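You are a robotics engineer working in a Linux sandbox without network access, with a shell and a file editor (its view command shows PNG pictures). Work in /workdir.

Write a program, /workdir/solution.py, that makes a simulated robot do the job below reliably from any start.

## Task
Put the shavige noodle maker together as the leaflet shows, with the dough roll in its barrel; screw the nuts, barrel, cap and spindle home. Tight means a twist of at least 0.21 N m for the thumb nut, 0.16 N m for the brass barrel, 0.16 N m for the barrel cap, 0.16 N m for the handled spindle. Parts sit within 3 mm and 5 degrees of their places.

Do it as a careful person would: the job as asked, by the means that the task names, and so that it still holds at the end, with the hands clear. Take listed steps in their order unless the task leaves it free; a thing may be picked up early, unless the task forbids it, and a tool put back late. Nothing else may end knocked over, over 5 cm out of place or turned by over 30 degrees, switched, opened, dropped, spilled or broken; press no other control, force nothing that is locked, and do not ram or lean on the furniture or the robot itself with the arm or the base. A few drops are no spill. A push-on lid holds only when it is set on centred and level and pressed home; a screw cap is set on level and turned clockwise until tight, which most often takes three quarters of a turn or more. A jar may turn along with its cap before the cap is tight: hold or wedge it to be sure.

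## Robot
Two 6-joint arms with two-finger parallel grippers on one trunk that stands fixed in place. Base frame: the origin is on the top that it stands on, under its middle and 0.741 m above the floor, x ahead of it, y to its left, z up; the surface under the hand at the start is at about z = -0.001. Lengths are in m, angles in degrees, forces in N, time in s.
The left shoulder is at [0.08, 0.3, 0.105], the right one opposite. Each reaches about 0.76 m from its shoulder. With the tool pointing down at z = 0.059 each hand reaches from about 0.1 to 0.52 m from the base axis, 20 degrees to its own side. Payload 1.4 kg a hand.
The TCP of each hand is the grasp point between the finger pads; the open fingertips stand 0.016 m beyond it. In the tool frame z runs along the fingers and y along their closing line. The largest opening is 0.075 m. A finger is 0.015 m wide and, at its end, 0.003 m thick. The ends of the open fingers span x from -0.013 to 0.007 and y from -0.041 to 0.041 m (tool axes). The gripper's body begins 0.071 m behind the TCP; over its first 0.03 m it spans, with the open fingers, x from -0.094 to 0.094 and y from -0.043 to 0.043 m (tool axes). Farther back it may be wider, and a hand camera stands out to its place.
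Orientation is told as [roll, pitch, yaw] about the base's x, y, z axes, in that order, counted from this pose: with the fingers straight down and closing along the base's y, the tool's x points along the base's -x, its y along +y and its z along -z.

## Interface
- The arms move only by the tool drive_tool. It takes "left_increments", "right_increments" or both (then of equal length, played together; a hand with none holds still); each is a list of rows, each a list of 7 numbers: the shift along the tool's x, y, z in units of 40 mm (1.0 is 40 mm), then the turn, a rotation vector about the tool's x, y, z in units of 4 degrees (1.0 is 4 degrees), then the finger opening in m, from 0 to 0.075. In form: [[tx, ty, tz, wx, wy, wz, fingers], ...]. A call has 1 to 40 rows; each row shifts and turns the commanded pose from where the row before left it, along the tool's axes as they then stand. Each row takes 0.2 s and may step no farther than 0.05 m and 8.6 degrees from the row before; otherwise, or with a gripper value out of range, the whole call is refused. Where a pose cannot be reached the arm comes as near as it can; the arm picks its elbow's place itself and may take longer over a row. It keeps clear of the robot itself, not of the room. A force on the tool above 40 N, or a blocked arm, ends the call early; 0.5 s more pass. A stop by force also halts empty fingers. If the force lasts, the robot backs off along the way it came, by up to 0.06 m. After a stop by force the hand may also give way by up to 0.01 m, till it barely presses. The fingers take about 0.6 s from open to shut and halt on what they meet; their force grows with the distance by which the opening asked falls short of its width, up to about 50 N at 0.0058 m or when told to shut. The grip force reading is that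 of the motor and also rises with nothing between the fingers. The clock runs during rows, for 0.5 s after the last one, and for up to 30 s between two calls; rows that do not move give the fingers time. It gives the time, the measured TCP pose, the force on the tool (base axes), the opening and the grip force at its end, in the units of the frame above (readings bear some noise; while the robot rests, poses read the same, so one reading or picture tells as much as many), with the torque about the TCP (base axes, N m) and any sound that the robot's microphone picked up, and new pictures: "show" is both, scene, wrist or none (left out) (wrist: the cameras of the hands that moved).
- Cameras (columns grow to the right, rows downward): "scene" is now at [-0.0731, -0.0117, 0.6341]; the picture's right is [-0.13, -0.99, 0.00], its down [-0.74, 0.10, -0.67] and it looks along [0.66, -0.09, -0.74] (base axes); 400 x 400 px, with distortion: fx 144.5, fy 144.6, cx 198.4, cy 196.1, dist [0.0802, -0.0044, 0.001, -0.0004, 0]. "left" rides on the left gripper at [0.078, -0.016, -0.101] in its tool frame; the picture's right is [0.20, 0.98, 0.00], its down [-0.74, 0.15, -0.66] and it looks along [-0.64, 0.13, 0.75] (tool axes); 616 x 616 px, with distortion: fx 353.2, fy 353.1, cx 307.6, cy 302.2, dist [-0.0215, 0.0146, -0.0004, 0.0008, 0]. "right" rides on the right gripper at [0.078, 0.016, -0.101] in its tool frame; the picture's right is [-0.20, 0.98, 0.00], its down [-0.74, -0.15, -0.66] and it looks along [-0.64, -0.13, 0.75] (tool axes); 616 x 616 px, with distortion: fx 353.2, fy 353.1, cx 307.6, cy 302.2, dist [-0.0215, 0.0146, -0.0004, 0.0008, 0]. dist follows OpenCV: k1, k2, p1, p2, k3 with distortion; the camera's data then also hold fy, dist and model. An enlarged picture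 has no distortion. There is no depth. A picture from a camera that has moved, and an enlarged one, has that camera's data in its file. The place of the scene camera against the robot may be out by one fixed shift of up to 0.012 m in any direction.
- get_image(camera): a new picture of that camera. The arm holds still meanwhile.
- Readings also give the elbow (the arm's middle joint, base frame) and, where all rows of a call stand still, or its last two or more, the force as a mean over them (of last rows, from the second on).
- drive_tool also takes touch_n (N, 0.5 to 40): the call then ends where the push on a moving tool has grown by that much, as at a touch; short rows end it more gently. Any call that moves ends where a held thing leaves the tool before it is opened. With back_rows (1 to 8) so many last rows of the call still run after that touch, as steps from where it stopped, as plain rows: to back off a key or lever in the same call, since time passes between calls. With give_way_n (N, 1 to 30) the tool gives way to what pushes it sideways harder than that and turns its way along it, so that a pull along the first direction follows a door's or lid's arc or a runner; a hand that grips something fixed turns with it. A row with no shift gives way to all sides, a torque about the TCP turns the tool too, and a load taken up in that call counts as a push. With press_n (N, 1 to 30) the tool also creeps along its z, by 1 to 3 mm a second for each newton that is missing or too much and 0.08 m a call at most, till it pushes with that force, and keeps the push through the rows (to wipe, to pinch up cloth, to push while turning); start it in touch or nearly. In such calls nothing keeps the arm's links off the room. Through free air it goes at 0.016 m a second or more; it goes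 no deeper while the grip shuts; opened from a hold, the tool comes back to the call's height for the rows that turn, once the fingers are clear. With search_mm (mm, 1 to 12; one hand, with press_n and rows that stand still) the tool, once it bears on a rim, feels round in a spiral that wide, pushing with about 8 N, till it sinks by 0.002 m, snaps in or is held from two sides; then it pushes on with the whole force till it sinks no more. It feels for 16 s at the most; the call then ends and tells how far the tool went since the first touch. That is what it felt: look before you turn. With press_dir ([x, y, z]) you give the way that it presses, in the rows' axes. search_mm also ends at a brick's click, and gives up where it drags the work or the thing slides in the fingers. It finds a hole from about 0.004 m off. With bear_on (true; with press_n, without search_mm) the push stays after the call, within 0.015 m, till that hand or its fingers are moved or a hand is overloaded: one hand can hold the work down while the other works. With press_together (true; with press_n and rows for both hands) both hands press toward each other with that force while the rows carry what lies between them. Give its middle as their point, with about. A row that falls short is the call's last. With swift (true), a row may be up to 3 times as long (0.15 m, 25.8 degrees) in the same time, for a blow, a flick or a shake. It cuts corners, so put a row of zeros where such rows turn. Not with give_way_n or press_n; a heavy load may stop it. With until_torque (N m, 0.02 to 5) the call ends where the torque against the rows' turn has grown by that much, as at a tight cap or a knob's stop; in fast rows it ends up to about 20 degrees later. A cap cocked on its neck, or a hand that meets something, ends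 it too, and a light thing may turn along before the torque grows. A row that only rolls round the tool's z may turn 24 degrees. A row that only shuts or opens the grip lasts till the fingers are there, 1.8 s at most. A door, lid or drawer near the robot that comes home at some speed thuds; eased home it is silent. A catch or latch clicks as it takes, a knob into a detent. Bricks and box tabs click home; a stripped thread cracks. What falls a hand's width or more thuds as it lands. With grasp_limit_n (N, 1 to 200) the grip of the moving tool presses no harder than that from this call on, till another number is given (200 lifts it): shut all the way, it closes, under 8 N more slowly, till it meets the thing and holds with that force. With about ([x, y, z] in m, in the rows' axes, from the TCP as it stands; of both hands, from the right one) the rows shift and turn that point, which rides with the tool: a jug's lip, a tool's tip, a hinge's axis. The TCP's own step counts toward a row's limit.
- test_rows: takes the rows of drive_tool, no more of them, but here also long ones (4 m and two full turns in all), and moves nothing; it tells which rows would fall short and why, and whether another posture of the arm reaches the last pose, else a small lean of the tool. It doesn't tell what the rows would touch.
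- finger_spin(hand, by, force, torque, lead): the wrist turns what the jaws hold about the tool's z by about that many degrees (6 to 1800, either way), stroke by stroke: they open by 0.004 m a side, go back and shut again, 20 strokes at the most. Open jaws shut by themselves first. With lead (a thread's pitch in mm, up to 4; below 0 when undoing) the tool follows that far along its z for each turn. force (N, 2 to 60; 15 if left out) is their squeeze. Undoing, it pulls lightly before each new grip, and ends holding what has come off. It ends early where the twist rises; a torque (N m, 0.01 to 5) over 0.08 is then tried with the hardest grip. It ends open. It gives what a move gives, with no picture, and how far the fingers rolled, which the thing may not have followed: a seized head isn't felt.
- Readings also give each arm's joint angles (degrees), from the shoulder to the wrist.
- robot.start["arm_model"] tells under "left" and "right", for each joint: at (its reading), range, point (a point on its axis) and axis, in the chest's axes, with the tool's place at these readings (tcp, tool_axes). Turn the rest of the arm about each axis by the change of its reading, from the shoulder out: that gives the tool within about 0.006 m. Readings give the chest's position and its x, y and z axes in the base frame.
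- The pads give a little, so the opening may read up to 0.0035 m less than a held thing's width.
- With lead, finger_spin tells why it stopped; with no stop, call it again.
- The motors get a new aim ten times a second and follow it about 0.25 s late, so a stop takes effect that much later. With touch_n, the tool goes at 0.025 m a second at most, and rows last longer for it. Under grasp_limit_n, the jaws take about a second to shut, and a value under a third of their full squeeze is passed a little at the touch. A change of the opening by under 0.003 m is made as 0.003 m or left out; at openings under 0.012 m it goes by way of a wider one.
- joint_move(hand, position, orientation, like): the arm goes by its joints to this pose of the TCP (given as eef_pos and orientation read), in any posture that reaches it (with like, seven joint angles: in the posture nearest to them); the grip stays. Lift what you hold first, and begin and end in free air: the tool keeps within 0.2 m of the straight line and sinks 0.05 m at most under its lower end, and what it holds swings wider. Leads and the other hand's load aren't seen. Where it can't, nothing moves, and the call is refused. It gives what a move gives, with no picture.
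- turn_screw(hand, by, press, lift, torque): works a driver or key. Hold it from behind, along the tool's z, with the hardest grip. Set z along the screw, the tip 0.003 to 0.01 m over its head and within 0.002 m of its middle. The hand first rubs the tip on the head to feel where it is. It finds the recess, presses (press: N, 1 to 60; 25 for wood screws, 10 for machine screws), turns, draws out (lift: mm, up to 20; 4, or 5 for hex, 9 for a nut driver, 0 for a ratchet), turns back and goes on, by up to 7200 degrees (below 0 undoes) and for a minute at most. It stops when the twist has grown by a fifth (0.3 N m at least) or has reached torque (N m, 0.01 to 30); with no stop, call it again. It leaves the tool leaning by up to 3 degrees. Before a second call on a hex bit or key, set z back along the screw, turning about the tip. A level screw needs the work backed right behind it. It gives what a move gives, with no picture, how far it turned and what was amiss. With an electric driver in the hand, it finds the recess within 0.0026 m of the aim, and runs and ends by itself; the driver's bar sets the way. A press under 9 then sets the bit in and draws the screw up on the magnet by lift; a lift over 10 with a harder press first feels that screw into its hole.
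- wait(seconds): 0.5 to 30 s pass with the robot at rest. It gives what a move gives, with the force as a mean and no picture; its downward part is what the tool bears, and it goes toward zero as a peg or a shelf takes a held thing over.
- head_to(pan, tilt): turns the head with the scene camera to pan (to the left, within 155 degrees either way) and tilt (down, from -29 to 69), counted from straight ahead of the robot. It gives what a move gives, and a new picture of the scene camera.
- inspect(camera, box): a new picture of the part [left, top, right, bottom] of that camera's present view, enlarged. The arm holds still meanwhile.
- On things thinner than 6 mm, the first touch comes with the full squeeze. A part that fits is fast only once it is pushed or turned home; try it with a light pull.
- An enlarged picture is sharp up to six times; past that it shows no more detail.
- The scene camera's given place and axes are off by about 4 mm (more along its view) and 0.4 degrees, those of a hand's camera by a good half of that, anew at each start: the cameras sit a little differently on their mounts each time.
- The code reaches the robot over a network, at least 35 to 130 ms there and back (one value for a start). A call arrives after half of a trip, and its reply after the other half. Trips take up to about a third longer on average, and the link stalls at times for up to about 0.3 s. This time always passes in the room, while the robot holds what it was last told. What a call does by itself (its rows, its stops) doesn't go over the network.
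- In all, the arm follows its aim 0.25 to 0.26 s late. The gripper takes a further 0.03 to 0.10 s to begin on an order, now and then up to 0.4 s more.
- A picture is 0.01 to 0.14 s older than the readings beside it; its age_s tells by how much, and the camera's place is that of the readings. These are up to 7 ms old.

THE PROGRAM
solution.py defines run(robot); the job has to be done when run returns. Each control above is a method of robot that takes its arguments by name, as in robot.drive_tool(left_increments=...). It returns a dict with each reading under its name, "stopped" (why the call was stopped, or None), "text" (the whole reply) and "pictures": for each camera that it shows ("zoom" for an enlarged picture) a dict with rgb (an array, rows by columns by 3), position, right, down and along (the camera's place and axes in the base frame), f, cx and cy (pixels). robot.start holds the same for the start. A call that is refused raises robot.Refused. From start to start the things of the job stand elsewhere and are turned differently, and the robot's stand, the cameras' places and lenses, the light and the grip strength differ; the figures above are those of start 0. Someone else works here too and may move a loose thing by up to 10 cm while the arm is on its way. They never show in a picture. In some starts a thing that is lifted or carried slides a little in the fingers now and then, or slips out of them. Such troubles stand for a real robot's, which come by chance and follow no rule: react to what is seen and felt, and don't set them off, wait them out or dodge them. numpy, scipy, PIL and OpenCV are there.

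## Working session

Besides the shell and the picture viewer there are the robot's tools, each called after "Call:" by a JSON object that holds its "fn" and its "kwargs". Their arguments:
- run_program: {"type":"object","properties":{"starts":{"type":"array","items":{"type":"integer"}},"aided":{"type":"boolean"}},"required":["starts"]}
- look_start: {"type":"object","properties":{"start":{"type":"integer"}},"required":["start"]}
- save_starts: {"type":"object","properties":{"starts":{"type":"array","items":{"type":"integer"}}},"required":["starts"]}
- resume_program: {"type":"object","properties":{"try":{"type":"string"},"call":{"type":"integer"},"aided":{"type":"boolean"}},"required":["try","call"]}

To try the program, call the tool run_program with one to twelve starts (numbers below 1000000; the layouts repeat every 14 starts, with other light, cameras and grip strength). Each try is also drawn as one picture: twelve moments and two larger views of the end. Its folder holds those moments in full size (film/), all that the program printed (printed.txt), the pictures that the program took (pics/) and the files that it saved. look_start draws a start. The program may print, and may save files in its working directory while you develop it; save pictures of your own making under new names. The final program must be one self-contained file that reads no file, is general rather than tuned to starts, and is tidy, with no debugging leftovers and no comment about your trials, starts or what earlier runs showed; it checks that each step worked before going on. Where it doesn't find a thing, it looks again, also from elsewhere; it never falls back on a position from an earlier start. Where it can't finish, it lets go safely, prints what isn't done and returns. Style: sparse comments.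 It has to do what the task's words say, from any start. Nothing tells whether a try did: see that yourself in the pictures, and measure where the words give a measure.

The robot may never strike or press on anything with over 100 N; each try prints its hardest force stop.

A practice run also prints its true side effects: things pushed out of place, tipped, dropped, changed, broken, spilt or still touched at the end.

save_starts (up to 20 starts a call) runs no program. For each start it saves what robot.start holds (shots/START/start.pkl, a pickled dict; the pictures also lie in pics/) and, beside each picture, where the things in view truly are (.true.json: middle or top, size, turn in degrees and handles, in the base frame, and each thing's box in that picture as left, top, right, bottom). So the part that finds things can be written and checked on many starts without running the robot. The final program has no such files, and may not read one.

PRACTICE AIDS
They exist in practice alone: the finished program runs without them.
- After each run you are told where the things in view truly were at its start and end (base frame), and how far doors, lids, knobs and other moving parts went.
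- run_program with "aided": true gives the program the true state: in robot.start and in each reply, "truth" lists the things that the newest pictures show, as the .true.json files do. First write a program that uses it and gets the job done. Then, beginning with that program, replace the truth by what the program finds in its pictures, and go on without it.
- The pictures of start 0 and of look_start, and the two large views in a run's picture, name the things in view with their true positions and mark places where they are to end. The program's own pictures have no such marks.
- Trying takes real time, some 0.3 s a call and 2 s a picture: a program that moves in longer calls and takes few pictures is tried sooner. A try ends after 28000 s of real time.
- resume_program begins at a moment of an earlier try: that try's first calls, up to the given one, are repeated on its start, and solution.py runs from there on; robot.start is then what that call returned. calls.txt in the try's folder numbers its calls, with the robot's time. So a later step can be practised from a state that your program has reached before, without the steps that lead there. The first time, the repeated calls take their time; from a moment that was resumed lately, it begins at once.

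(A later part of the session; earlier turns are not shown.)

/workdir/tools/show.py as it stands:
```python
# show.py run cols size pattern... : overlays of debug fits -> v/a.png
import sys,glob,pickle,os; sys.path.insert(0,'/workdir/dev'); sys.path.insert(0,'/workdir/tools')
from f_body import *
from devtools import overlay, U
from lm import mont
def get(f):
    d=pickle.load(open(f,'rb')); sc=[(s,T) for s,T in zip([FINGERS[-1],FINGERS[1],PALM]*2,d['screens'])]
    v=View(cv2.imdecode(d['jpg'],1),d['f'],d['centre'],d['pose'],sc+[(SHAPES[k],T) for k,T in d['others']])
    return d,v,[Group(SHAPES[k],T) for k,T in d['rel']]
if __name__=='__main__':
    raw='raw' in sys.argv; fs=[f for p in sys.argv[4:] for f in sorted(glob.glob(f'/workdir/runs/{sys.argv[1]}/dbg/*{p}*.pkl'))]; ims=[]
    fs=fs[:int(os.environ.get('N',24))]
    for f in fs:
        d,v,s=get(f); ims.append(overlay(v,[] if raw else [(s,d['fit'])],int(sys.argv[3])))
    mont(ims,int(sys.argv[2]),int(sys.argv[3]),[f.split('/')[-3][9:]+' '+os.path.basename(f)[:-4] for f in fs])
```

```bash
cd /workdir && sed -n 250,270p runs/068_start209/log.txt | cut -c1-170; sed -n 546,600p runs/068_start209/log.txt | cut -c1-170 | grep -v -E "examined"; ls runs/068_start209/dbg | grep -E "^0(30|49|53|6[6-9])" | tr '\n' ' '; N=6 python tools/show.py 068_start209 3 480 0303_ex 0305_ex 0491_check
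```

```text
252 378s STEP 5 nut
252 378s move nut goal 0 lean -7.5 27.0 cost 0.31 0.21 1.36 0.0
253 385s arrived [-0.23 -0.01  0.79 -0.01  0.11  0.02] 
254 385s    check nut score 0.75 seen 1.00 [-1.37  0.05  0.71 -0.09 -0.22 -0.  ]
256 387s    check nut score 0.76 seen 1.00 [-0.42  0.32  0.16  0.34  0.13  0.  ]
256 387s miss [ 0.01 -0.4   1.37  0.18 -0.07 -0.15]
257 388s miss [0.99 0.05 0.61 0.09 0.04 0.36]
258 390s shut 26.7
262 400s TROUBLE injected drop
264 407s arrived [-2.05  0.93 -0.69  0.31  0.48  0.05] 
290 420s arrived [-0.37  1.1  -6.77  0.98  0.8   0.  ] ADRIFT
292 421s arrived [ 0.63 -0.54  1.51 -0.26 -0.3  -0.05] 
297 430s arrived [ 0.8  -2.94  0.2  -0.02 -0.4   0.04] 
299 440s arrived [ 0.38 -0.76  1.99 -0.09 -0.26 -0.12] 
301 440s found nut 1.32 [306.41 -90.66   7.5 ] [-0.32 -0.95 -0.03]
302 454s arrived [ 0.52  0.11 -0.45 -0.12  0.27 -0.23] 
303 454s    examined nut score 0.10 seen 1.00 [-0.28  0.58 -0.34  0.56 -0.17 -0.57]
304 458s arrived [ 1.95  2.19  3.57  0.11 -0.56  0.23] 
305 458s    examined nut score 0.13 seen 1.00 [ 0.03  0.02  0.49 -0.95  0.31  0.33]
305 458s identify nut 9.38 [318.46 -81.42  17.97] 89.81 [ 4.  2.  1.  1.  2.  9. -0.  1.]
305 458s move nut goal 0 lean 7.5 27.0 cost 0.66 0.21 0.44 0.0
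665 1321s found nut 0.84 [ 628.42 -315.13    4.31] [ 0.73 -0.08  0.68]
666 1328s arrived [ 0.43  0.14 -1.64  0.23  0.08 -0.28] 
668 1332s arrived [-0.68 -0.62  4.11 -0.22 -0.32  0.21] 
669 1332s identify nut 1.12 [ 635.32 -306.88    4.44] 82.97 [-0. -2. -2.  0.  1. -0. -1. -3.]
670 1343s arrived [-0.94 -0.9  -7.08  0.5  -0.88 -0.77] ADRIFT
672 1345s arrived [-0.77  0.77  0.32  0.    0.06 -0.28] 
674 1352s arrived [-0.16 -0.57  1.97 -0.15  0.06 -0.34] 
675 1352s found nut 0.99 [250.75 263.59   7.44] [-0.99  0.11  0.01]
676 1359s arrived [ 3.4  -0.08 -0.   -0.01 -0.57 -0.04] 
678 1361s arrived [ 0.39  0.01  0.78  0.45  0.   -0.17] 
679 1361s identify nut 13.06 [248.89 265.91   7.7 ] 89.91 [-2. -2. -2.  2. 13. 13. -3. -2.]
679 1361s move nut stop 0 lean -97.5 27.0 cost 0.18 0.44 0.25 27.9
680 1376s arrived [-0.2  -0.32  2.32 -0.05  0.08 -0.1 ] 
681 1376s    check nut score 0.75 seen 1.00 [ 0.62 -0.53 -0.21  1.59 -0.54  0.07]
683 1378s    check nut score 0.85 seen 1.00 [-0.25  0.04  0.03  0.74 -0.2  -0.1 ]
683 1378s miss [ 0.81 -0.74  1.96 -0.21 -0.41 -0.1 ]
684 1379s miss [ 0.97 -0.65  0.75 -0.13 -0.25 -0.11]
685 1380s miss [-0.3  -0.06  0.13 -0.06  0.29 -0.48]
686 1382s shut 27.1
688 1386s arrived [ 0.3  -0.57 -0.23 -0.19 -0.09 -0.07] 
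689 1386s    held nut score 0.79 seen 0.98 [-0.22  0.84 -1.06  0.6   0.35 -0.37]
690 1388s set down [-0.7  -0.56 -1.09  0.07  0.05 -0.03]
694 1391s    check nut score 0.68 seen 1.00 [ 0.31  0.63  0.44  1.   -1.42 -0.01]
694 1391s move nut goal 0 lean -45.0 27.0 cost 2.58 0.21 15.19 0.0
695 1404s arrived [-0.21 -0.47 -0.92  0.29 -0.01 -0.15] 
696 1404s    check nut score 0.80 seen 1.00 [ 0.16 -0.48 -1.23 -1.86  2.74 -0.09]
698 1406s    check nut score 0.84 seen 1.00 [ 0.34  0.23  0.31 -1.    1.74  0.26]
698 1406s miss [ 0.09 -2.28  2.23 -0.57 -0.24  0.12]
699 1407s miss [-0.76  2.19 -2.23  1.04 -0.01 -0.16]
700 1408s miss [ 0.38 -1.34  0.31  0.05 -0.37 -0.19]
701 1410s shut 27.1
703 1416s arrived [ 0.13 -0.94  0.32  0.3  -0.25 -0.39] 
704 1416s    held nut score 0.85 seen 0.96 [-0.28 -0.21 -0.07 -0.06 -0.25  0.  ]
704 1416s    target base score 0.88 seen 0.47 [-0.7   1.08 -0.26  0.16  0.16  0.18]
706 1417s    held nut score 0.86 seen 0.96 [-0.13  0.01  0.06  0.02  0.4   0.  ]
706 1417s    target base score 0.85 seen 0.48 [ 0.42 -1.05  0.11 -0.26 -0.01  0.05]
706 1417s align [ 0.81 -0.6  -2.72 -0.52 -0.5   0.  ]
708 1418s    held nut score 0.86 seen 0.96 [ 0.13  0.02  0.    0.08 -0.45  0.  ]
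708 1418s    target base score 0.86 seen 0.46 [ 0.34  0.49 -0.15  0.05 -0.02  0.11]
708 1418s align [-0.45  1.49 -0.37  0.47  0.5  -0.  ]
710 1419s    held nut score 0.86 seen 0.96 [-0.02  0.   -0.02 -0.    0.12 -0.  ]
710 1419s    target base score 0.87 seen 0.46 [-0.15  0.79  0.47  0.16  0.07 -0.03]
710 1419s align [-0.13  0.63  0.42  0.23  0.34 -0.  ]
712 1420s    held nut score 0.86 seen 0.95 [ 0.18 -0.02 -0.09 -0.07 -0.62 -0.  ]
712 1420s    target base score 0.88 seen 0.47 [ 0.09 -0.21 -0.75 -0.09 -0.15 -0.1 ]
712 1420s enter [-0.38 -0.55  3.77 -0.28  0.69  0.  ] [-0.7  2.5  1.5]
713 1422s lowered [-0.37  0.32 -0.82  0.01  0.6   0.  ] [-1.  -3.   2.6]
716 1424s    target base score 0.91 seen 0.49 [ 0.02  0.9   0.47  0.2   0.09 -0.01]
716 1424s    gauge nut score 0.82 seen 0.99 [-0.32  0.19  1.57  0.78  0.32 -0.02]
716 1424s off seat nut [ 0.27 -0.27  9.07] 0.84
716 1424s height 7.5
0303_examined_nut.pkl 0305.plan 0305_examined_nut.pkl 0305_plan.jpg 0309_check_nut.pkl 0491_check_nut.pkl 0538_examined_nut.pkl 0661_examined_nut.pkl 0663_examined_nut.pkl 0665_examined_nut.pkl 0667_examined_nut.pkl 0669.plan 0669_examined_nut.pkl 0669_plan.jpg 0677_examined_nut.pkl 0679.plan 0679_examined_nut.pkl 0679_plan.jpg 0681_check_nut.pkl 0683_check_nut.pkl 0689_held_nut.pkl 0694_check_nut.pkl 0696_check_nut.pkl 0698_check_nut.pkl 
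```

View /workdir/v/a.png

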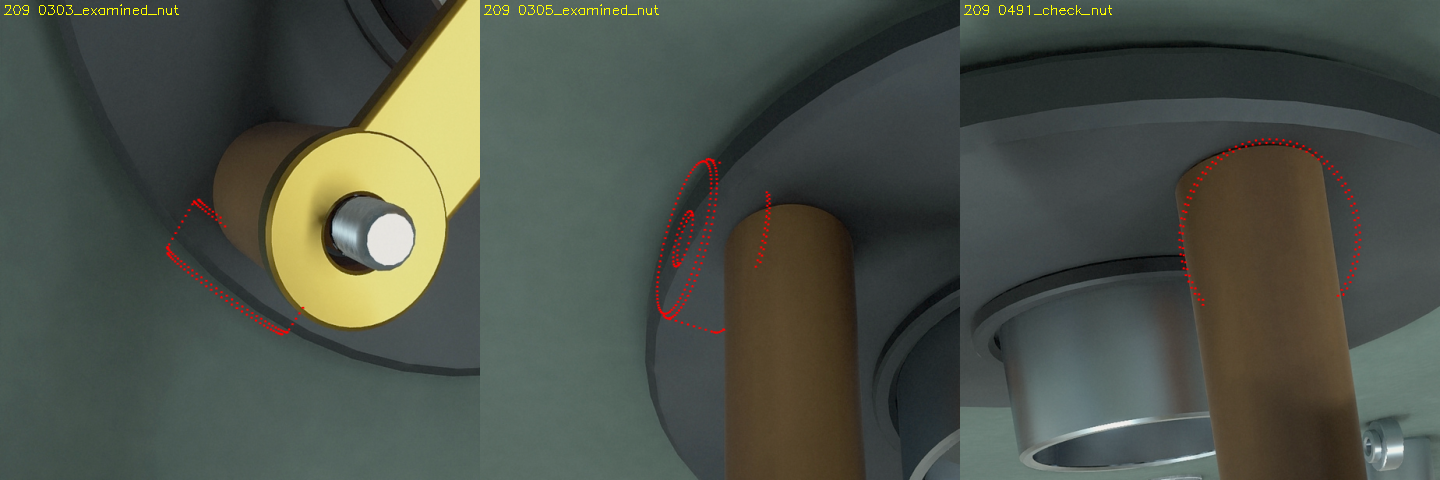

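```bash
cd /workdir && cat dev/b_solids.py dev/h_bench.py
```

```text
from a_geom import *


class Turned:
    """A solid of revolution. Profile rows: radius and height in mm, and how well that rim shows."""

    def __init__(self, profile, at=np.eye(4), flank=1.0):
        profile = np.array(profile, float)
        self.r, self.z, self.weight = profile[:, 0] * MM, profile[:, 1] * MM, profile[:, 2]
        self.dr, self.dz = np.roll(self.r, -1) - self.r, np.roll(self.z, -1) - self.z
        self.normal = unit(np.c_[self.dz, -self.dr])
        self.at, self.back, self.flank = at, inv(at), flank
        self.middle = Z * (self.z.max() + self.z.min()) / 2
        self.reach = np.hypot(self.r.max(), np.ptp(self.z) / 2)

    def ring(self, r, z, angle):
        r, z, angle = np.broadcast_arrays(r, z, angle)
        return apply(self.at, np.c_[r * np.cos(angle), r * np.sin(angle), z])

    def edges(self, eye, step):
        """Rows of point, tangent and weight along the rims and flanks."""
        eye, rows = apply(self.back, eye), [np.zeros((0, 7))]
        lift = 2e-5 * unit(self.normal + np.roll(self.normal, 1, 0))
        for k in np.flatnonzero(self.weight):
            n = int(np.clip(2 * np.pi * self.r[k] / step, 10, 160))
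            angle = np.arange(n) * 2 * np.pi / n
            along = np.c_[-np.sin(angle), np.cos(angle), 0 * angle] @ self.at[:3, :3].T
            rows.append(np.c_[self.ring(self.r[k] + lift[k, 0], self.z[k] + lift[k, 1], angle), along,
                              np.full(n, self.weight[k])])
        for k in np.flatnonzero((self.dz > 2.5 * MM) & (self.flank > 0)):
            nr, nz = self.normal[k]
            cos = (nr * self.r[k] - nz * (eye[2] - self.z[k])) / (nr * np.hypot(*eye[:2]) + 1e-12)
            if abs(cos) < 1:
                n = max(2, int(self.dz[k] * np.hypot(*eye[:2]) / norm(eye) / step))
                s = (np.arange(n) + 0.5) / n
                for sign in (-1, 1):
                    p = self.ring(self.r[k] + s * self.dr[k] + 2e-5, self.z[k] + s * self.dz[k],
                                  heading(eye) + sign * np.arccos(cos))
                    rows.append(np.c_[p, np.tile(unit(p[-1] - p[0]), (n, 1)), np.full(n, self.flank)])
        return np.vstack(rows)

    def hides(self, eye, points):
        p = apply(self.back, points)
        d = apply(self.back, eye) - p
        hidden = norm(np.cross(p - self.middle, unit(d)), axis=1) < self.reach
        p, d = p[hidden].T[..., None], d[hidden].T[..., None]
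        flat = self.dz == 0
        with np.errstate(all="ignore"):
            t = (self.z[flat] - p[2]) / d[2]
            s = (np.hypot(p[0] + t * d[0], p[1] + t * d[1]) - self.r[flat]) / self.dr[flat]
            hit = ((t > 0) & (t < 1) & (s >= 0) & (s <= 1)).any(1)
            z, dz, slope = self.z[~flat], self.dz[~flat], self.dr[~flat] / self.dz[~flat]
            r, dr = self.r[~flat] + slope * (p[2] - z), slope * d[2]
            a, b = d[0] ** 2 + d[1] ** 2 - dr ** 2, p[0] * d[0] + p[1] * d[1] - r * dr
            root = np.sqrt(b ** 2 - a * (p[0] ** 2 + p[1] ** 2 - r ** 2))
            for t in ((root - b) / a, (-root - b) / a):
                s = (p[2] + t * d[2] - z) / dz
                hit |= ((t > 0) & (t < 1) & (s >= 0) & (s <= 1)).any(1)
        hidden[hidden] = hit
        return hidden

    def skin(self, step):
        rings = []
        for r, z, dr, dz, out in zip(self.r, self.z, self.dr, self.dz, 1e-4 * self.normal):
            n = int(np.ceil(np.hypot(dr, dz) / step)) if r + dr / 2 > 0 else 0
            for s in (np.arange(n) + 0.5) / max(n, 1):
                m = max(4, int(2 * np.pi * (r + s * dr) / step))
                rings.append(self.ring(r + s * dr + out[0], z + s * dz + out[1], np.arange(m) * 2 * np.pi / m))
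        return np.vstack(rings)

    def distance(self, points):
        p = apply(self.back, points)
        r, z = np.hypot(p[..., :1], p[..., 1:2]) - self.r, p[..., 2:] - self.z
        s = np.clip((r * self.dr + z * self.dz) / (self.dr ** 2 + self.dz ** 2), 0, 1)
        crossings = ((z >= 0) != (z >= self.dz)) & ((r * self.dz - z * self.dr) * self.dz < 0)
        return np.hypot(r - s * self.dr, z - s * self.dz).min(-1) * (1 - 2 * (crossings.sum(-1) % 2))


class Block:
    """A convex solid from its corners in mm; lines name the pairs of corners whose edges show."""

    def __init__(self, corners, at=np.eye(4), lines=()):
        self.corners = apply(at, np.array(corners, float) * MM)
        hull = ConvexHull(self.corners)
        self.planes, self.faces, self.lines = np.unique(hull.equations.round(7), axis=0), hull.simplices, lines

    def edges(self, eye, step):
        rows = [np.zeros((0, 7))]
        for line in self.lines:
            a, b = self.corners[list(line)]
            n = max(2, int(norm(b - a) / step))
            p = a + np.outer((np.arange(n) + 0.5) / n, b - a)
            rows.append(np.c_[p + 2e-3 * (p - self.corners.mean(0)), np.tile(unit(b - a), (n, 1)), np.ones(n)])
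        return np.vstack(rows)

    def hides(self, eye, points):
        near, far = points @ self.planes[:, :3].T + self.planes[:, 3], self.planes @ np.r_[eye, 1]
        t = near / np.where(near == far, 1e-12, near - far)
        enter, leave = np.where(near > 0, t, 0).max(1), np.where(far > 0, t, 1).min(1)
        return (enter < leave) & ~((near > 0) & (far > 0)).any(1)

    def skin(self, step):
        points = [self.corners]
        for a, b, c in self.corners[self.faces]:
            n = int(max(norm(b - a), norm(c - a), norm(c - b)) / step) + 1
            i, j = np.triu_indices(n + 1)
            points.append(a + np.outer(i / n, b - a) + np.outer(1 - j / n, c - a))
        points = np.vstack(points)
        return points[np.unique(np.round(points / step), axis=0, return_index=True)[1]]

    def distance(self, points):
        return (points @ self.planes[:, :3].T + self.planes[:, 3]).max(-1)


class Group:
    """Solids set at a pose within a larger body."""

    def __init__(self, solids, at):
        self.solids, self.at, self.back = solids, at, inv(at)

    def edges(self, eye, step):
        rows = np.vstack([s.edges(apply(self.back, eye), step) for s in self.solids])
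        return np.c_[apply(self.at, rows[:, :3]), rows[:, 3:6] @ self.at[:3, :3].T, rows[:, 6]]

    def hides(self, eye, points):
        return hidden([(self.solids, self.at)], eye, points)


def box(xs, ys, zs):
    return [(x, y, z) for x in xs for y in ys for z in zs]


def hidden(bodies, eye, points):
    """Which points lie behind one of the bodies, given as (solids, pose)."""
    mask = np.zeros(len(points), bool)
    for solids, pose in bodies:
        back = inv(pose)
        local_eye, local = apply(back, eye), apply(back, points)
        for solid in solids:
            mask[~mask] = solid.hides(local_eye, local[~mask])
    return mask
from g_arm import *


class Thing:
    def __init__(self, kind, pose):
        self.kind, self.solids, self.pose = kind, SHAPES[kind], pose
        self.skin, self.sure, self.evidence = SKINS[kind], True, 0
        self.middle = (self.skin.max(0) + self.skin.min(0)) / 2 * Z
        self.reach = norm(self.skin - self.middle, axis=1).max()

    @property
    def centre(self):
        return apply(self.pose, self.middle)


SKINS = {kind: np.vstack([s.skin(6 * MM) for s in solids]) for kind, solids in SHAPES.items()}
HULLS = {kind: [p[ConvexHull(p).vertices] for p in (s.skin(3 * MM) for s in solids)] for kind, solids in SHAPES.items()}
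PERIODS = {"base": 120, "collar": 120, "spindle": 180}


class Bench:
    """What is known of the table and the things on it, and the ways of the arms among them."""

    FAR = 0.03
    CELL = 0.008
    # The room farther from the workplace than this is not mapped, and a wall may stand there.
    SPAN = 0.85

    def __init__(self, robot):
        self.robot, self.table = robot, 0.0
        self.arms = [Arm(robot, side) for side in ("left", "right")]
        self.plates = [Thing("plate", frame(arm.chain.points[0] * (1, 1, 0))) for arm in self.arms]
        self.feet = np.vstack([carried(plate.pose, FOOT) for plate in self.plates])
        self.things, self.clutter, self.corner = list(self.plates), np.ones((2, 2, 2)), np.zeros(3)
        self.lens, self.scene_fix = robot.start["pictures"]["scene"], np.eye(4)

    def other(self, arm):
        return self.arms[arm is self.arms[0]]

    def nearest(self, point):
        return sorted(self.arms, key=lambda arm: (not arm.ready, norm(arm.chain.points[0] - point)))

    def distance(self, balls, things):
        """For each set of balls, how far it keeps from the things, counted up to FAR."""
        flat, owner = balls.reshape(-1, 4), np.repeat(np.arange(len(balls)), balls.shape[1])
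        least, low, high = np.full(len(balls), self.FAR), flat.min(0), flat.max(0)
        for thing in things:
            centre, reach = thing.centre, thing.reach + self.FAR
            if norm(np.clip(centre, low[:3], high[:3]) - centre) > reach + high[3]:
                continue
            near = np.flatnonzero(abs(flat[:, 2] - centre[2]) < reach + flat[:, 3])
            near = near[norm(flat[near, :3] - centre, axis=1) < reach + flat[near, 3]]
            local = apply(inv(thing.pose), flat[near, :3]) + Z * 0.006 * (thing.kind == "saucer")
            for solid in thing.solids:
                np.minimum.at(least, owner[near], solid.distance(local) - flat[near, 3])
        return least

    def room(self, balls, skip=()):
        cells = np.moveaxis(balls[..., :3] - self.corner, -1, 0) / self.CELL
        room = ndimage.map_coordinates(self.clutter, cells, order=1, mode="nearest") - balls[..., 3]
        return np.minimum(room.min(1), self.distance(balls, [t for t in self.things if t not in skip]))

    def clearance(self, arm, q, hand, skip=(), alone=False):
        """For each row of joint angles, the least distance to anything; the fingertips may come closer to the table."""
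        result, other = np.full(len(q), -1.0), self.other(arm)
        fixed = [POLE] + other.hull.balls(other.q, other.hull.hand(other.width)[::-9])[:1 if alone else 6]
        knuckles = KNUCKLES + FINGER_DOTS[-1][0] - hand[0]
        knuckles = np.vstack([knuckles, knuckles * (1, -1, 1, 1)])
        reached = np.flatnonzero(arm.chain.margin(q - arm.offsets) > 1.5 * DEG)
        for rows in np.array_split(reached, len(reached) // 64 + 1) if len(reached) else ():
            links = arm.hull.balls(q[rows], hand)
            balls = np.concatenate(links[2:], 1)
            outer = np.concatenate(links[3:5] + [links[5][:, hand[:, 3] > 2 * MM], links[5][:, ::12]], 1)
            heights = balls[..., 2] - balls[..., 3] - self.table
            heights[:, -len(hand):] += 0.006 * (norm(hand[:, :3], axis=1) < 0.05)
            read = inv(arm.chain.stand) @ arm.chain.forward(q[rows] - arm.offsets - arm.chain.droop(q[rows]))
            result[rows] = np.min([self.room(balls, skip), heights.min(1), apart(carried(read, knuckles), self.feet),
                                   apart(outer, np.concatenate(links[:2], 1)) - 0.008,
                                   apart(np.concatenate([links[2], outer], 1), np.vstack(fixed)) + 0.004], 0)
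        return result

    def hand(self, arm):
        """The balls of a hand with what it holds."""
        balls = arm.hull.hand(arm.width if arm.load else arm.opening)
        if arm.load:
            balls = np.vstack([balls, np.insert(apply(arm.load.grip, arm.load.skin[::3]), 3, 2 * MM, 1)])
        return balls

    def route(self, arm, goal):
        """Joint angles to pass on the way to goal, keeping well clear but for the two ends."""
        hand, skip = self.hand(arm), [arm.load]
        if arm.chain.margin(goal - arm.offsets) < 1.5 * DEG:
            raise Blocked("a pose is out of reach")
        ends = np.array([arm.within(arm.q), goal])
        places, slack = arm.chain.forward(ends)[:, :3, 3], self.clearance(arm, ends, hand, skip)

        def passable(q):
            points = arm.chain.forward(q)[:, :3, 3]
            away = norm(points[:, None] - places, axis=2)
            good = points[:, 2] > np.minimum(self.table + 0.11, (places[:, 2] - 0.02 + 0.6 * away).min(1))
            good &= arm.span(q) < max(self.SPAN, arm.span(ends).max() + 0.02)
            need = np.minimum(0.022, (slack - 0.003 + 0.15 * away).min(1))
            good[good] = self.clearance(arm, q[good], hand, skip) >= need[good]
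            return good

        def joined(a, b):
            way = np.linspace(a, b, int(norm((b - a) * [1, 1, 1, .6, .6, .4]) / (2.5 * DEG)) + 2)
            return passable(way[3::7]).all() and passable(way).all()

        if joined(*ends):
            return ends[1:]
        trees, rng = [[ends[:1]], [ends[1:]]], np.random.default_rng(0)
        vias = [np.array([-100, 8, 66, 76, 90, 0]) * DEG] * int(ends[:, 0].min() < -90 * DEG)
        vias = np.array(vias + [arm.chain.raised(q, height) for height in (0.04, 0.1, 0.18) for q in ends])
        for scale in (10, 20, 30, 45, 60, 60):
            vias = vias[passable(vias) & (abs(arm.chain.inverse(arm.chain.forward(vias)) - vias).max(1) < 1e-3)]
            for via in vias[:14]:
                ways = [next((np.vstack([way, via]) for way in sorted(tree, key=lambda w: norm(w[-1] - via))[:4]
                              if joined(way[-1], via)), None) for tree in trees]
                if all(way is not None for way in ways):
                    way = [*ways[0], *ways[1][-2::-1]]
                    for k in range(len(way) - 2, 0, -1):
                        if len(way) > 3 and joined(way[k - 1], way[k + 1]):
                            del way[k]
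                    return way[1:]
                for tree, way in zip(trees, ways):
                    tree += [] if way is None else [way]
            vias = np.linspace(*ends, 80) + rng.normal(0, scale * DEG, (80, 6)) * [.6, 1, 1, 1, .5, .5]
            vias = vias[norm(vias[:, None] - ends, axis=2).sum(1).argsort()]
        raise Blocked("no clear way for the %s arm" % arm.side)

    def travel(self, arm, goal):
        for _ in range(2):
            if arm.adrift:
                arm.regain_aim()
            self.other(arm).adrift = True
            arm.follow(self.route(arm, goal))
            arm.adrift = norm(gap(arm.tool, arm.chain.forward(goal))[:3]) > (12 if arm.load else 6) * MM
            self.log("arrived", gap(arm.tool, arm.chain.forward(goal)) / TWIST, "ADRIFT" * int(arm.adrift))
            if not arm.adrift:
                break

    def upward(self, tools):
        """The way up from tool poses; it slants away from an arm's foot that is near."""
        rays = (tools[..., None, :3, 3] - self.feet[:, :3]) * (1, 1, 0)
        return Z + 0.6 * unit((rays * (norm(rays, axis=-1, keepdims=True) < 0.09)).sum(-2))

    def escape(self, arm, tool, least=5):
        """Joint angles, a centimetre apart, that lead from a tool pose out into the open."""
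        start, back, options = arm.chain.inverse(tool), -tool[:3, 2], []
        if np.isnan(start).any():
            raise Trouble("a pose is out of reach")
        for direction in (unit(self.upward(tool)), unit(Z + back), back, unit(back * (1, 1, 0.1))):
            way = [start]
            for _ in range(12):
                q = arm.chain.inverse(shifted(arm.chain.forward(way[-1]), 0.01 * direction))
                reached = arm.chain.margin(q - arm.offsets) > 3 * DEG
                way.append(q if reached else arm.within(arm.chain.raised(way[-1], 0.01)))
            room = self.clearance(arm, np.array(way), self.hand(arm), [arm.load])
            end = least + np.minimum(room[least:], 0.012).argmax()
            loss = np.maximum(min(room[0], 0.004) - room[:end + 1], 0).sum() + 0.2 * max(0.012 - room[end], 0)
            options.append((loss, way[:end + 1]))
            if loss < 0.5 * MM:
                break
        return min(options, key=lambda option: option[0])[1]

    def close_in(self, arm, tool, least=5):
        way = self.escape(arm, tool, least)
        if arm.adrift or abs(way[-1] - arm.q).max() > 6 * DEG:
            self.travel(arm, way[-1])
        arm.follow(way[::-1], 0.45)

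    def withdraw(self, arm):
        arm.follow(self.escape(arm, arm.tool)[1:], 0.5)

    def camera(self, arm):
        return arm.tool @ arm.mount if arm else self.scene_fix @ camera_pose(self.lens)

    def raw_pixels(self, arm, points):
        lens, c = arm.lens if arm else self.lens, apply(inv(self.camera(arm)), points)
        x = np.clip(c[:, :2] / np.maximum(c[:, 2:], 0.01), -2, 2)
        r2 = (x ** 2).sum(1, keepdims=True)
        return x * (1 + lens["dist"][0] * r2 + lens["dist"][1] * r2 ** 2) * lens["f"] + [lens["cx"], lens["cy"]]

    def look(self, arm, points):
        """An enlarged view of the points, by the camera of that arm or, for None, the scene camera."""
        size = len((arm.lens if arm else self.lens)["rgb"])
        u = np.clip(self.raw_pixels(arm, points), 0, size)
        half = max(np.ptp(u, axis=0).max() / 2, size / 12)
        middle = np.clip((u.max(0) + u.min(0)) / 2, half, size - half)
        corners = [int(round(v)) for v in np.r_[middle - half, middle + half]]
        picture = self.robot.inspect(camera=arm.side if arm else "scene", box=corners)["pictures"]["zoom"]
        if arm:
            arm.note(camera_pose(picture) @ inv(arm.given_mount))
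        pose = self.camera(arm) if arm else self.scene_fix @ camera_pose(picture)
        return View(picture["rgb"], picture["f"], (picture["cx"], picture["cy"]), pose,
                    gripper(arm.tool, arm.width) if arm else [])
```

```bash
cd /workdir && python - <<'E'
import cv2
a=cv2.imread('runs/068_start209/dbg/0305_plan.jpg'); b=cv2.imread('runs/068_start209/dbg/0679_plan.jpg')
print(a.shape,b.shape)
s=a.shape[1]/2320
import numpy as np
def crop(im): return cv2.resize(im[:, int(500*s):int(1800*s)],(1300,800))
cv2.imwrite('v/a.png',cv2.resize(np.vstack([crop(a),crop(b)]),None,fx=0.8,fy=0.8))
E
```

```text
(784, 2000, 3) (784, 992, 3)
```

View /workdir/runs/068_start209/dbg/0305_plan.jpg

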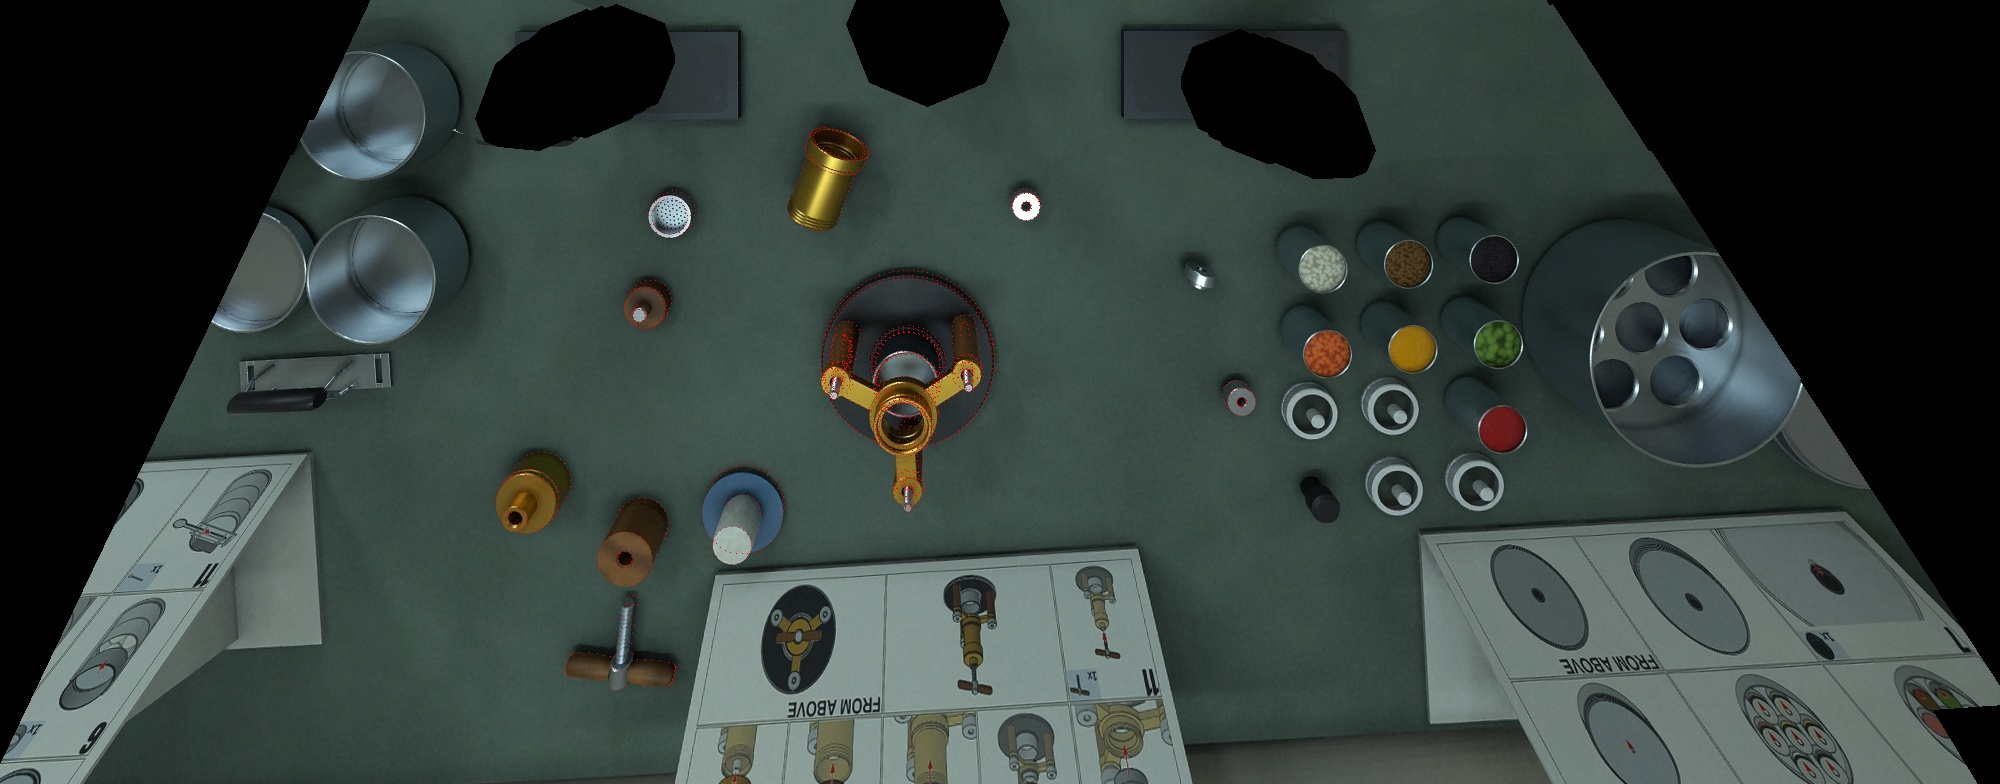

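```bash
cd /workdir && ls tools dev; cat dev/devtools.py; cat tools/sol_dev.py; ls runs/068_start209/dbg/*.plan
```

```text
dev:
__pycache__
a_geom.py
aid.py
b_solids.py
c_shapes.py
d_vision.py
dbg.py
devtools.py
e_chain.py
exp1.py
exp2.py
f_body.py
fake.py
g_arm.py
h_bench.py
i_sight.py
j_find.py
k_survey.py
kin0.py
l_plan.py
m_hands.py
n_screw.py
o_job.py
offl.py
old_hands.py
refine.py
simple.py

tools:
ac.sh
ar.sh
bias.py
bigf.py
build.py
chk2.py
cover.py
cref.py
cshift.py
drops.py
dry.py
dsq.py
ed.py
ent.py
enters.py
errfit.py
errfit2.py
fq.py
guard.py
guard2.py
ident.py
ident2.py
last.sh
lm.py
mc.py
miss.py
mont.py
par.sh
pc.py
pk.sh
plans.py
pref.py
rel.py
s47.py
sagfit.py
shift.py
show.py
sol_creep.py
sol_dev.py
stripe.py
terms.py
tumble.py
w2.py
w3.py
w4.py
wall.py
worlds.py
import os, time, pickle
from d_vision import *
np.set_printoptions(precision=2, suppress=True, linewidth=200)
U = np.r_[[MM] * 3, [DEG] * 3]


class Rec:
    """robot wrapper: counts calls, logs (pictures as png refs are in pics/)"""
    def __init__(s, robot):
        s.r = robot; s.start = robot.start; s.Refused = robot.Refused; s.n = 0; s.t = 0; s.truth = []; s.real = 0; s.last = robot.start
        s.f = open('calls.log', 'w')
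    def __getattr__(s, n):
        if n.startswith('__'): raise AttributeError(n)
        def f(**k):
            s.n += 1; t = time.time()
            r = getattr(s.r, n)(**k); s.real += time.time() - t
            s.t = r.get('time', s.t); s.truth = r.get('truth') or s.truth; s.last = r
            extra = [l for l in r['text'].split('\n') if not l.startswith(('time', 'left_', 'right_', 'chest', 'head', 'left joints', 'right joints', 'truth'))]
            print(s.n, s.t, n, {a: (len(b) if a.endswith('increments') else b) for a, b in k.items()}, r.get('stopped'), ' | '.join(extra)[:300], file=s.f, flush=True)
            return r
        return f


def overlay(view, bodies, sz=420, gamma=.7):
    ls = [Outline(s, T, view, 7) for s, T in bodies]; px = np.vstack([l.pixels for l in ls] + [np.zeros((0, 2))])
    H, W = view.rgb.shape[:2]; s = sz / max(W, H)
    im = cv2.resize((255 * (view.rgb / 255.) ** gamma).astype(np.uint8), None, fx=s, fy=s, interpolation=cv2.INTER_AREA)
    for l, c in zip(ls, [(255, 0, 0), (0, 255, 0), (0, 255, 255), (255, 0, 255)] * 20):
        for u in (l.pixels + .5) * s - .5: cv2.circle(im, tuple(np.round(u * 16).astype(int)), 9, c, -1, cv2.LINE_AA, 4)
    return im


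class Debug:
    def log(self, *a):
        with open('log.txt', 'a') as f:
            if isinstance(a[-1], ValueError): import traceback; f.write(traceback.format_exc()); a += ('VALUEERROR',)
            print('%d %.0fs' % (self.robot.n, self.robot.t), *[round(float(x), 2) if isinstance(x, (float, np.floating)) else x for x in a], file=f)
    def debug(self, tag, view, things, fit):
        os.makedirs('dbg', exist_ok=True)
        first = things[0]; rel = [(t.kind, inv(first.pose) @ t.pose) for t in things]
        others = [(t.kind, t.pose) for t in self.things if t not in things and norm(t.pose[:3, 3] - first.pose[:3, 3]) < .2]
        name = 'dbg/%04d_%s_%s' % (self.robot.n, tag, first.kind)
        self.log('  ', tag, first.kind, 'score %.2f seen %.2f' % (fit.score, fit.seen), gap(first.pose, fit.pose) / U)
        pickle.dump(dict(jpg=cv2.imencode('.jpg', view.rgb, [cv2.IMWRITE_JPEG_QUALITY, 97, cv2.IMWRITE_JPEG_SAMPLING_FACTOR, cv2.IMWRITE_JPEG_SAMPLING_FACTOR_444])[1], f=view.f, centre=view.centre, pose=view.pose,
                         screens=[T for _, T in view.screens], rel=rel, others=others, guess=first.pose, fit=fit.pose, score=fit.score, truth=self.robot.truth), open(name + '.pkl', 'wb'))
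    def save(self, name):
        r = self.robot; self.log('SAVE', name)
        for o in [self] + self.arms: o.robot = None
        self.calls = r.n
        pickle.dump(self.__dict__, open('state_%s.pkl' % name, 'wb'))
        for o in [self] + self.arms: o.robot = r
    def restore(self, robot, path):
        self.__dict__.update(pickle.load(open(path, 'rb'))); robot.n = self.calls
        for o in [self] + self.arms: o.robot = robot
        for t in self.things: t.__dict__.update({k: v for k, v in type(t)(t.kind, t.pose).__dict__.items() if k in ('solids', 'skin', 'middle', 'reach') or k not in t.__dict__})
    def debug_plan(self, plan):
        os.makedirs('dbg', exist_ok=True); im = plan.rgb.copy()
        for t in self.things:
            for u in Outline(t.solids, t.pose, plan, 4).pixels.round().astype(int): im[u[1], u[0]] = (255, 0, 0)
        r, c = np.nonzero(plan.valid[::8, ::8]); cv2.imwrite('dbg/%04d_plan.jpg' % self.robot.n, im[r.min() * 8:r.max() * 8, c.min() * 8:c.max() * 8, ::-1])
        pickle.dump((cv2.imencode('.jpg', plan.rgb, [cv2.IMWRITE_JPEG_QUALITY, 97, cv2.IMWRITE_JPEG_SAMPLING_FACTOR, cv2.IMWRITE_JPEG_SAMPLING_FACTOR_444])[1], plan.f, plan.table, plan.pose, np.packbits(plan.valid), [(t.kind, t.pose) for t in self.things]), open('dbg/%04d.plan' % self.robot.n, 'wb'))


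def watch(Arm):
    """log aim - motors after every send"""
    send = Arm.send
    def spy(self, aims, **o):
        try: return send(self, aims, **o)
        finally:
            if hasattr(self.robot, 'f'):
                a = np.asarray(aims)[-1]
                print('    lag', (a - self.motors) / DEG, gap(self.chain.forward(self.motors), self.chain.forward(a)) / U, 'q', (self.motors / DEG).round(), 'F', self.force, file=self.robot.f, flush=True)
    Arm.send = spy
import sys, traceback, json; sys.path.insert(0,'/workdir/dev')
import o_job, m_hands
from o_job import *
from devtools import *
START=os.getcwd().split('start')[-1].split('_')[0]
INJ=json.load(open('/workdir/inject.json')).get(START,{})
if 'witness' in INJ: m_hands.WITNESSED=tuple(BANDS)
class E(Job,Debug):
    def travel(s,arm,goal):
        if arm.load and s.done in INJ.get('drop',[]):
            INJ['drop'].remove(s.done); way=s.route(arm,goal)
            arm.follow([arm.q+(way[0]-arm.q)*.25]); arm.opening=OPEN; arm.follow([arm.q+(way[0]-arm.q)*.3])
            arm.shut(20); arm.unload(); raise Trouble('injected drop')
        return super().travel(arm,goal)
    def peek(s,arm,tag):
        if 'peek' in INJ and s.done>=10:
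            r=s.robot.get_image(camera=arm.side)
            s.log('PEEK',tag,*['%s %s t%s'%(t['name'].split()[1],np.round(np.array(t['centre'])*1000),t['tilt']) for t in r.get('truth') or [] if any(k in t['name'] for k in ('dough','piston','brass barrel','sieve'))])
    def release(s,arm):
        s.peek(arm,'held'); super().release(arm); s.peek(arm,'released')
    def save(s,name):
        s.peek(min(s.arms,key=lambda a:norm(a.tool[:3,3]-s.base.centre)),'end'); super().save(name)
if 'exp' in INJ:
    import exp2; E.tamp=exp2.tamp; E.peek=exp2.peek
watch(Arm)
o_job.print=lambda t: t.startswith('Trying') or print(t)
def run(robot):
    t=time.time(); o_job.Job=E; r=Rec(robot)
    try:
        if 'resume' in INJ:
            e=E.__new__(E); e.leaning=unit(np.array(INJ.get('lean',[0,0])+[0.])); e.fittings=0; e.restore(r,'/workdir/runs/'+INJ['resume']); e.holds={k:Holds(k,e.arms[0].hull) for k in BANDS}
            for step in STEPS[e.done:INJ.get('until',14)]:
                e.log('STEP',e.done,step[0]); e.persist(7,e.step,*step); e.save(str(e.done))
            e.persist(4,e.clear_hands)
        else: o_job.run(r)
    except Exception as x:
        open('log.txt','a').write(traceback.format_exc()); print('CRASH',repr(x)[:150])
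    for l in open('log.txt'):
        if 'TROUBLE' in l: print(l.strip()[:110])
runs/068_start209/dbg/0046.plan
runs/068_start209/dbg/0092.plan
runs/068_start209/dbg/0148.plan
runs/068_start209/dbg/0305.plan
runs/068_start209/dbg/0550.plan
runs/068_start209/dbg/0560.plan
runs/068_start209/dbg/0580.plan
runs/068_start209/dbg/0596.plan
runs/068_start209/dbg/0605.plan
runs/068_start209/dbg/0620.plan
runs/068_start209/dbg/0647.plan
runs/068_start209/dbg/0651.plan
runs/068_start209/dbg/0669.plan
runs/068_start209/dbg/0679.plan
runs/068_start209/dbg/0975.plan
runs/068_start209/dbg/1031.plan
```

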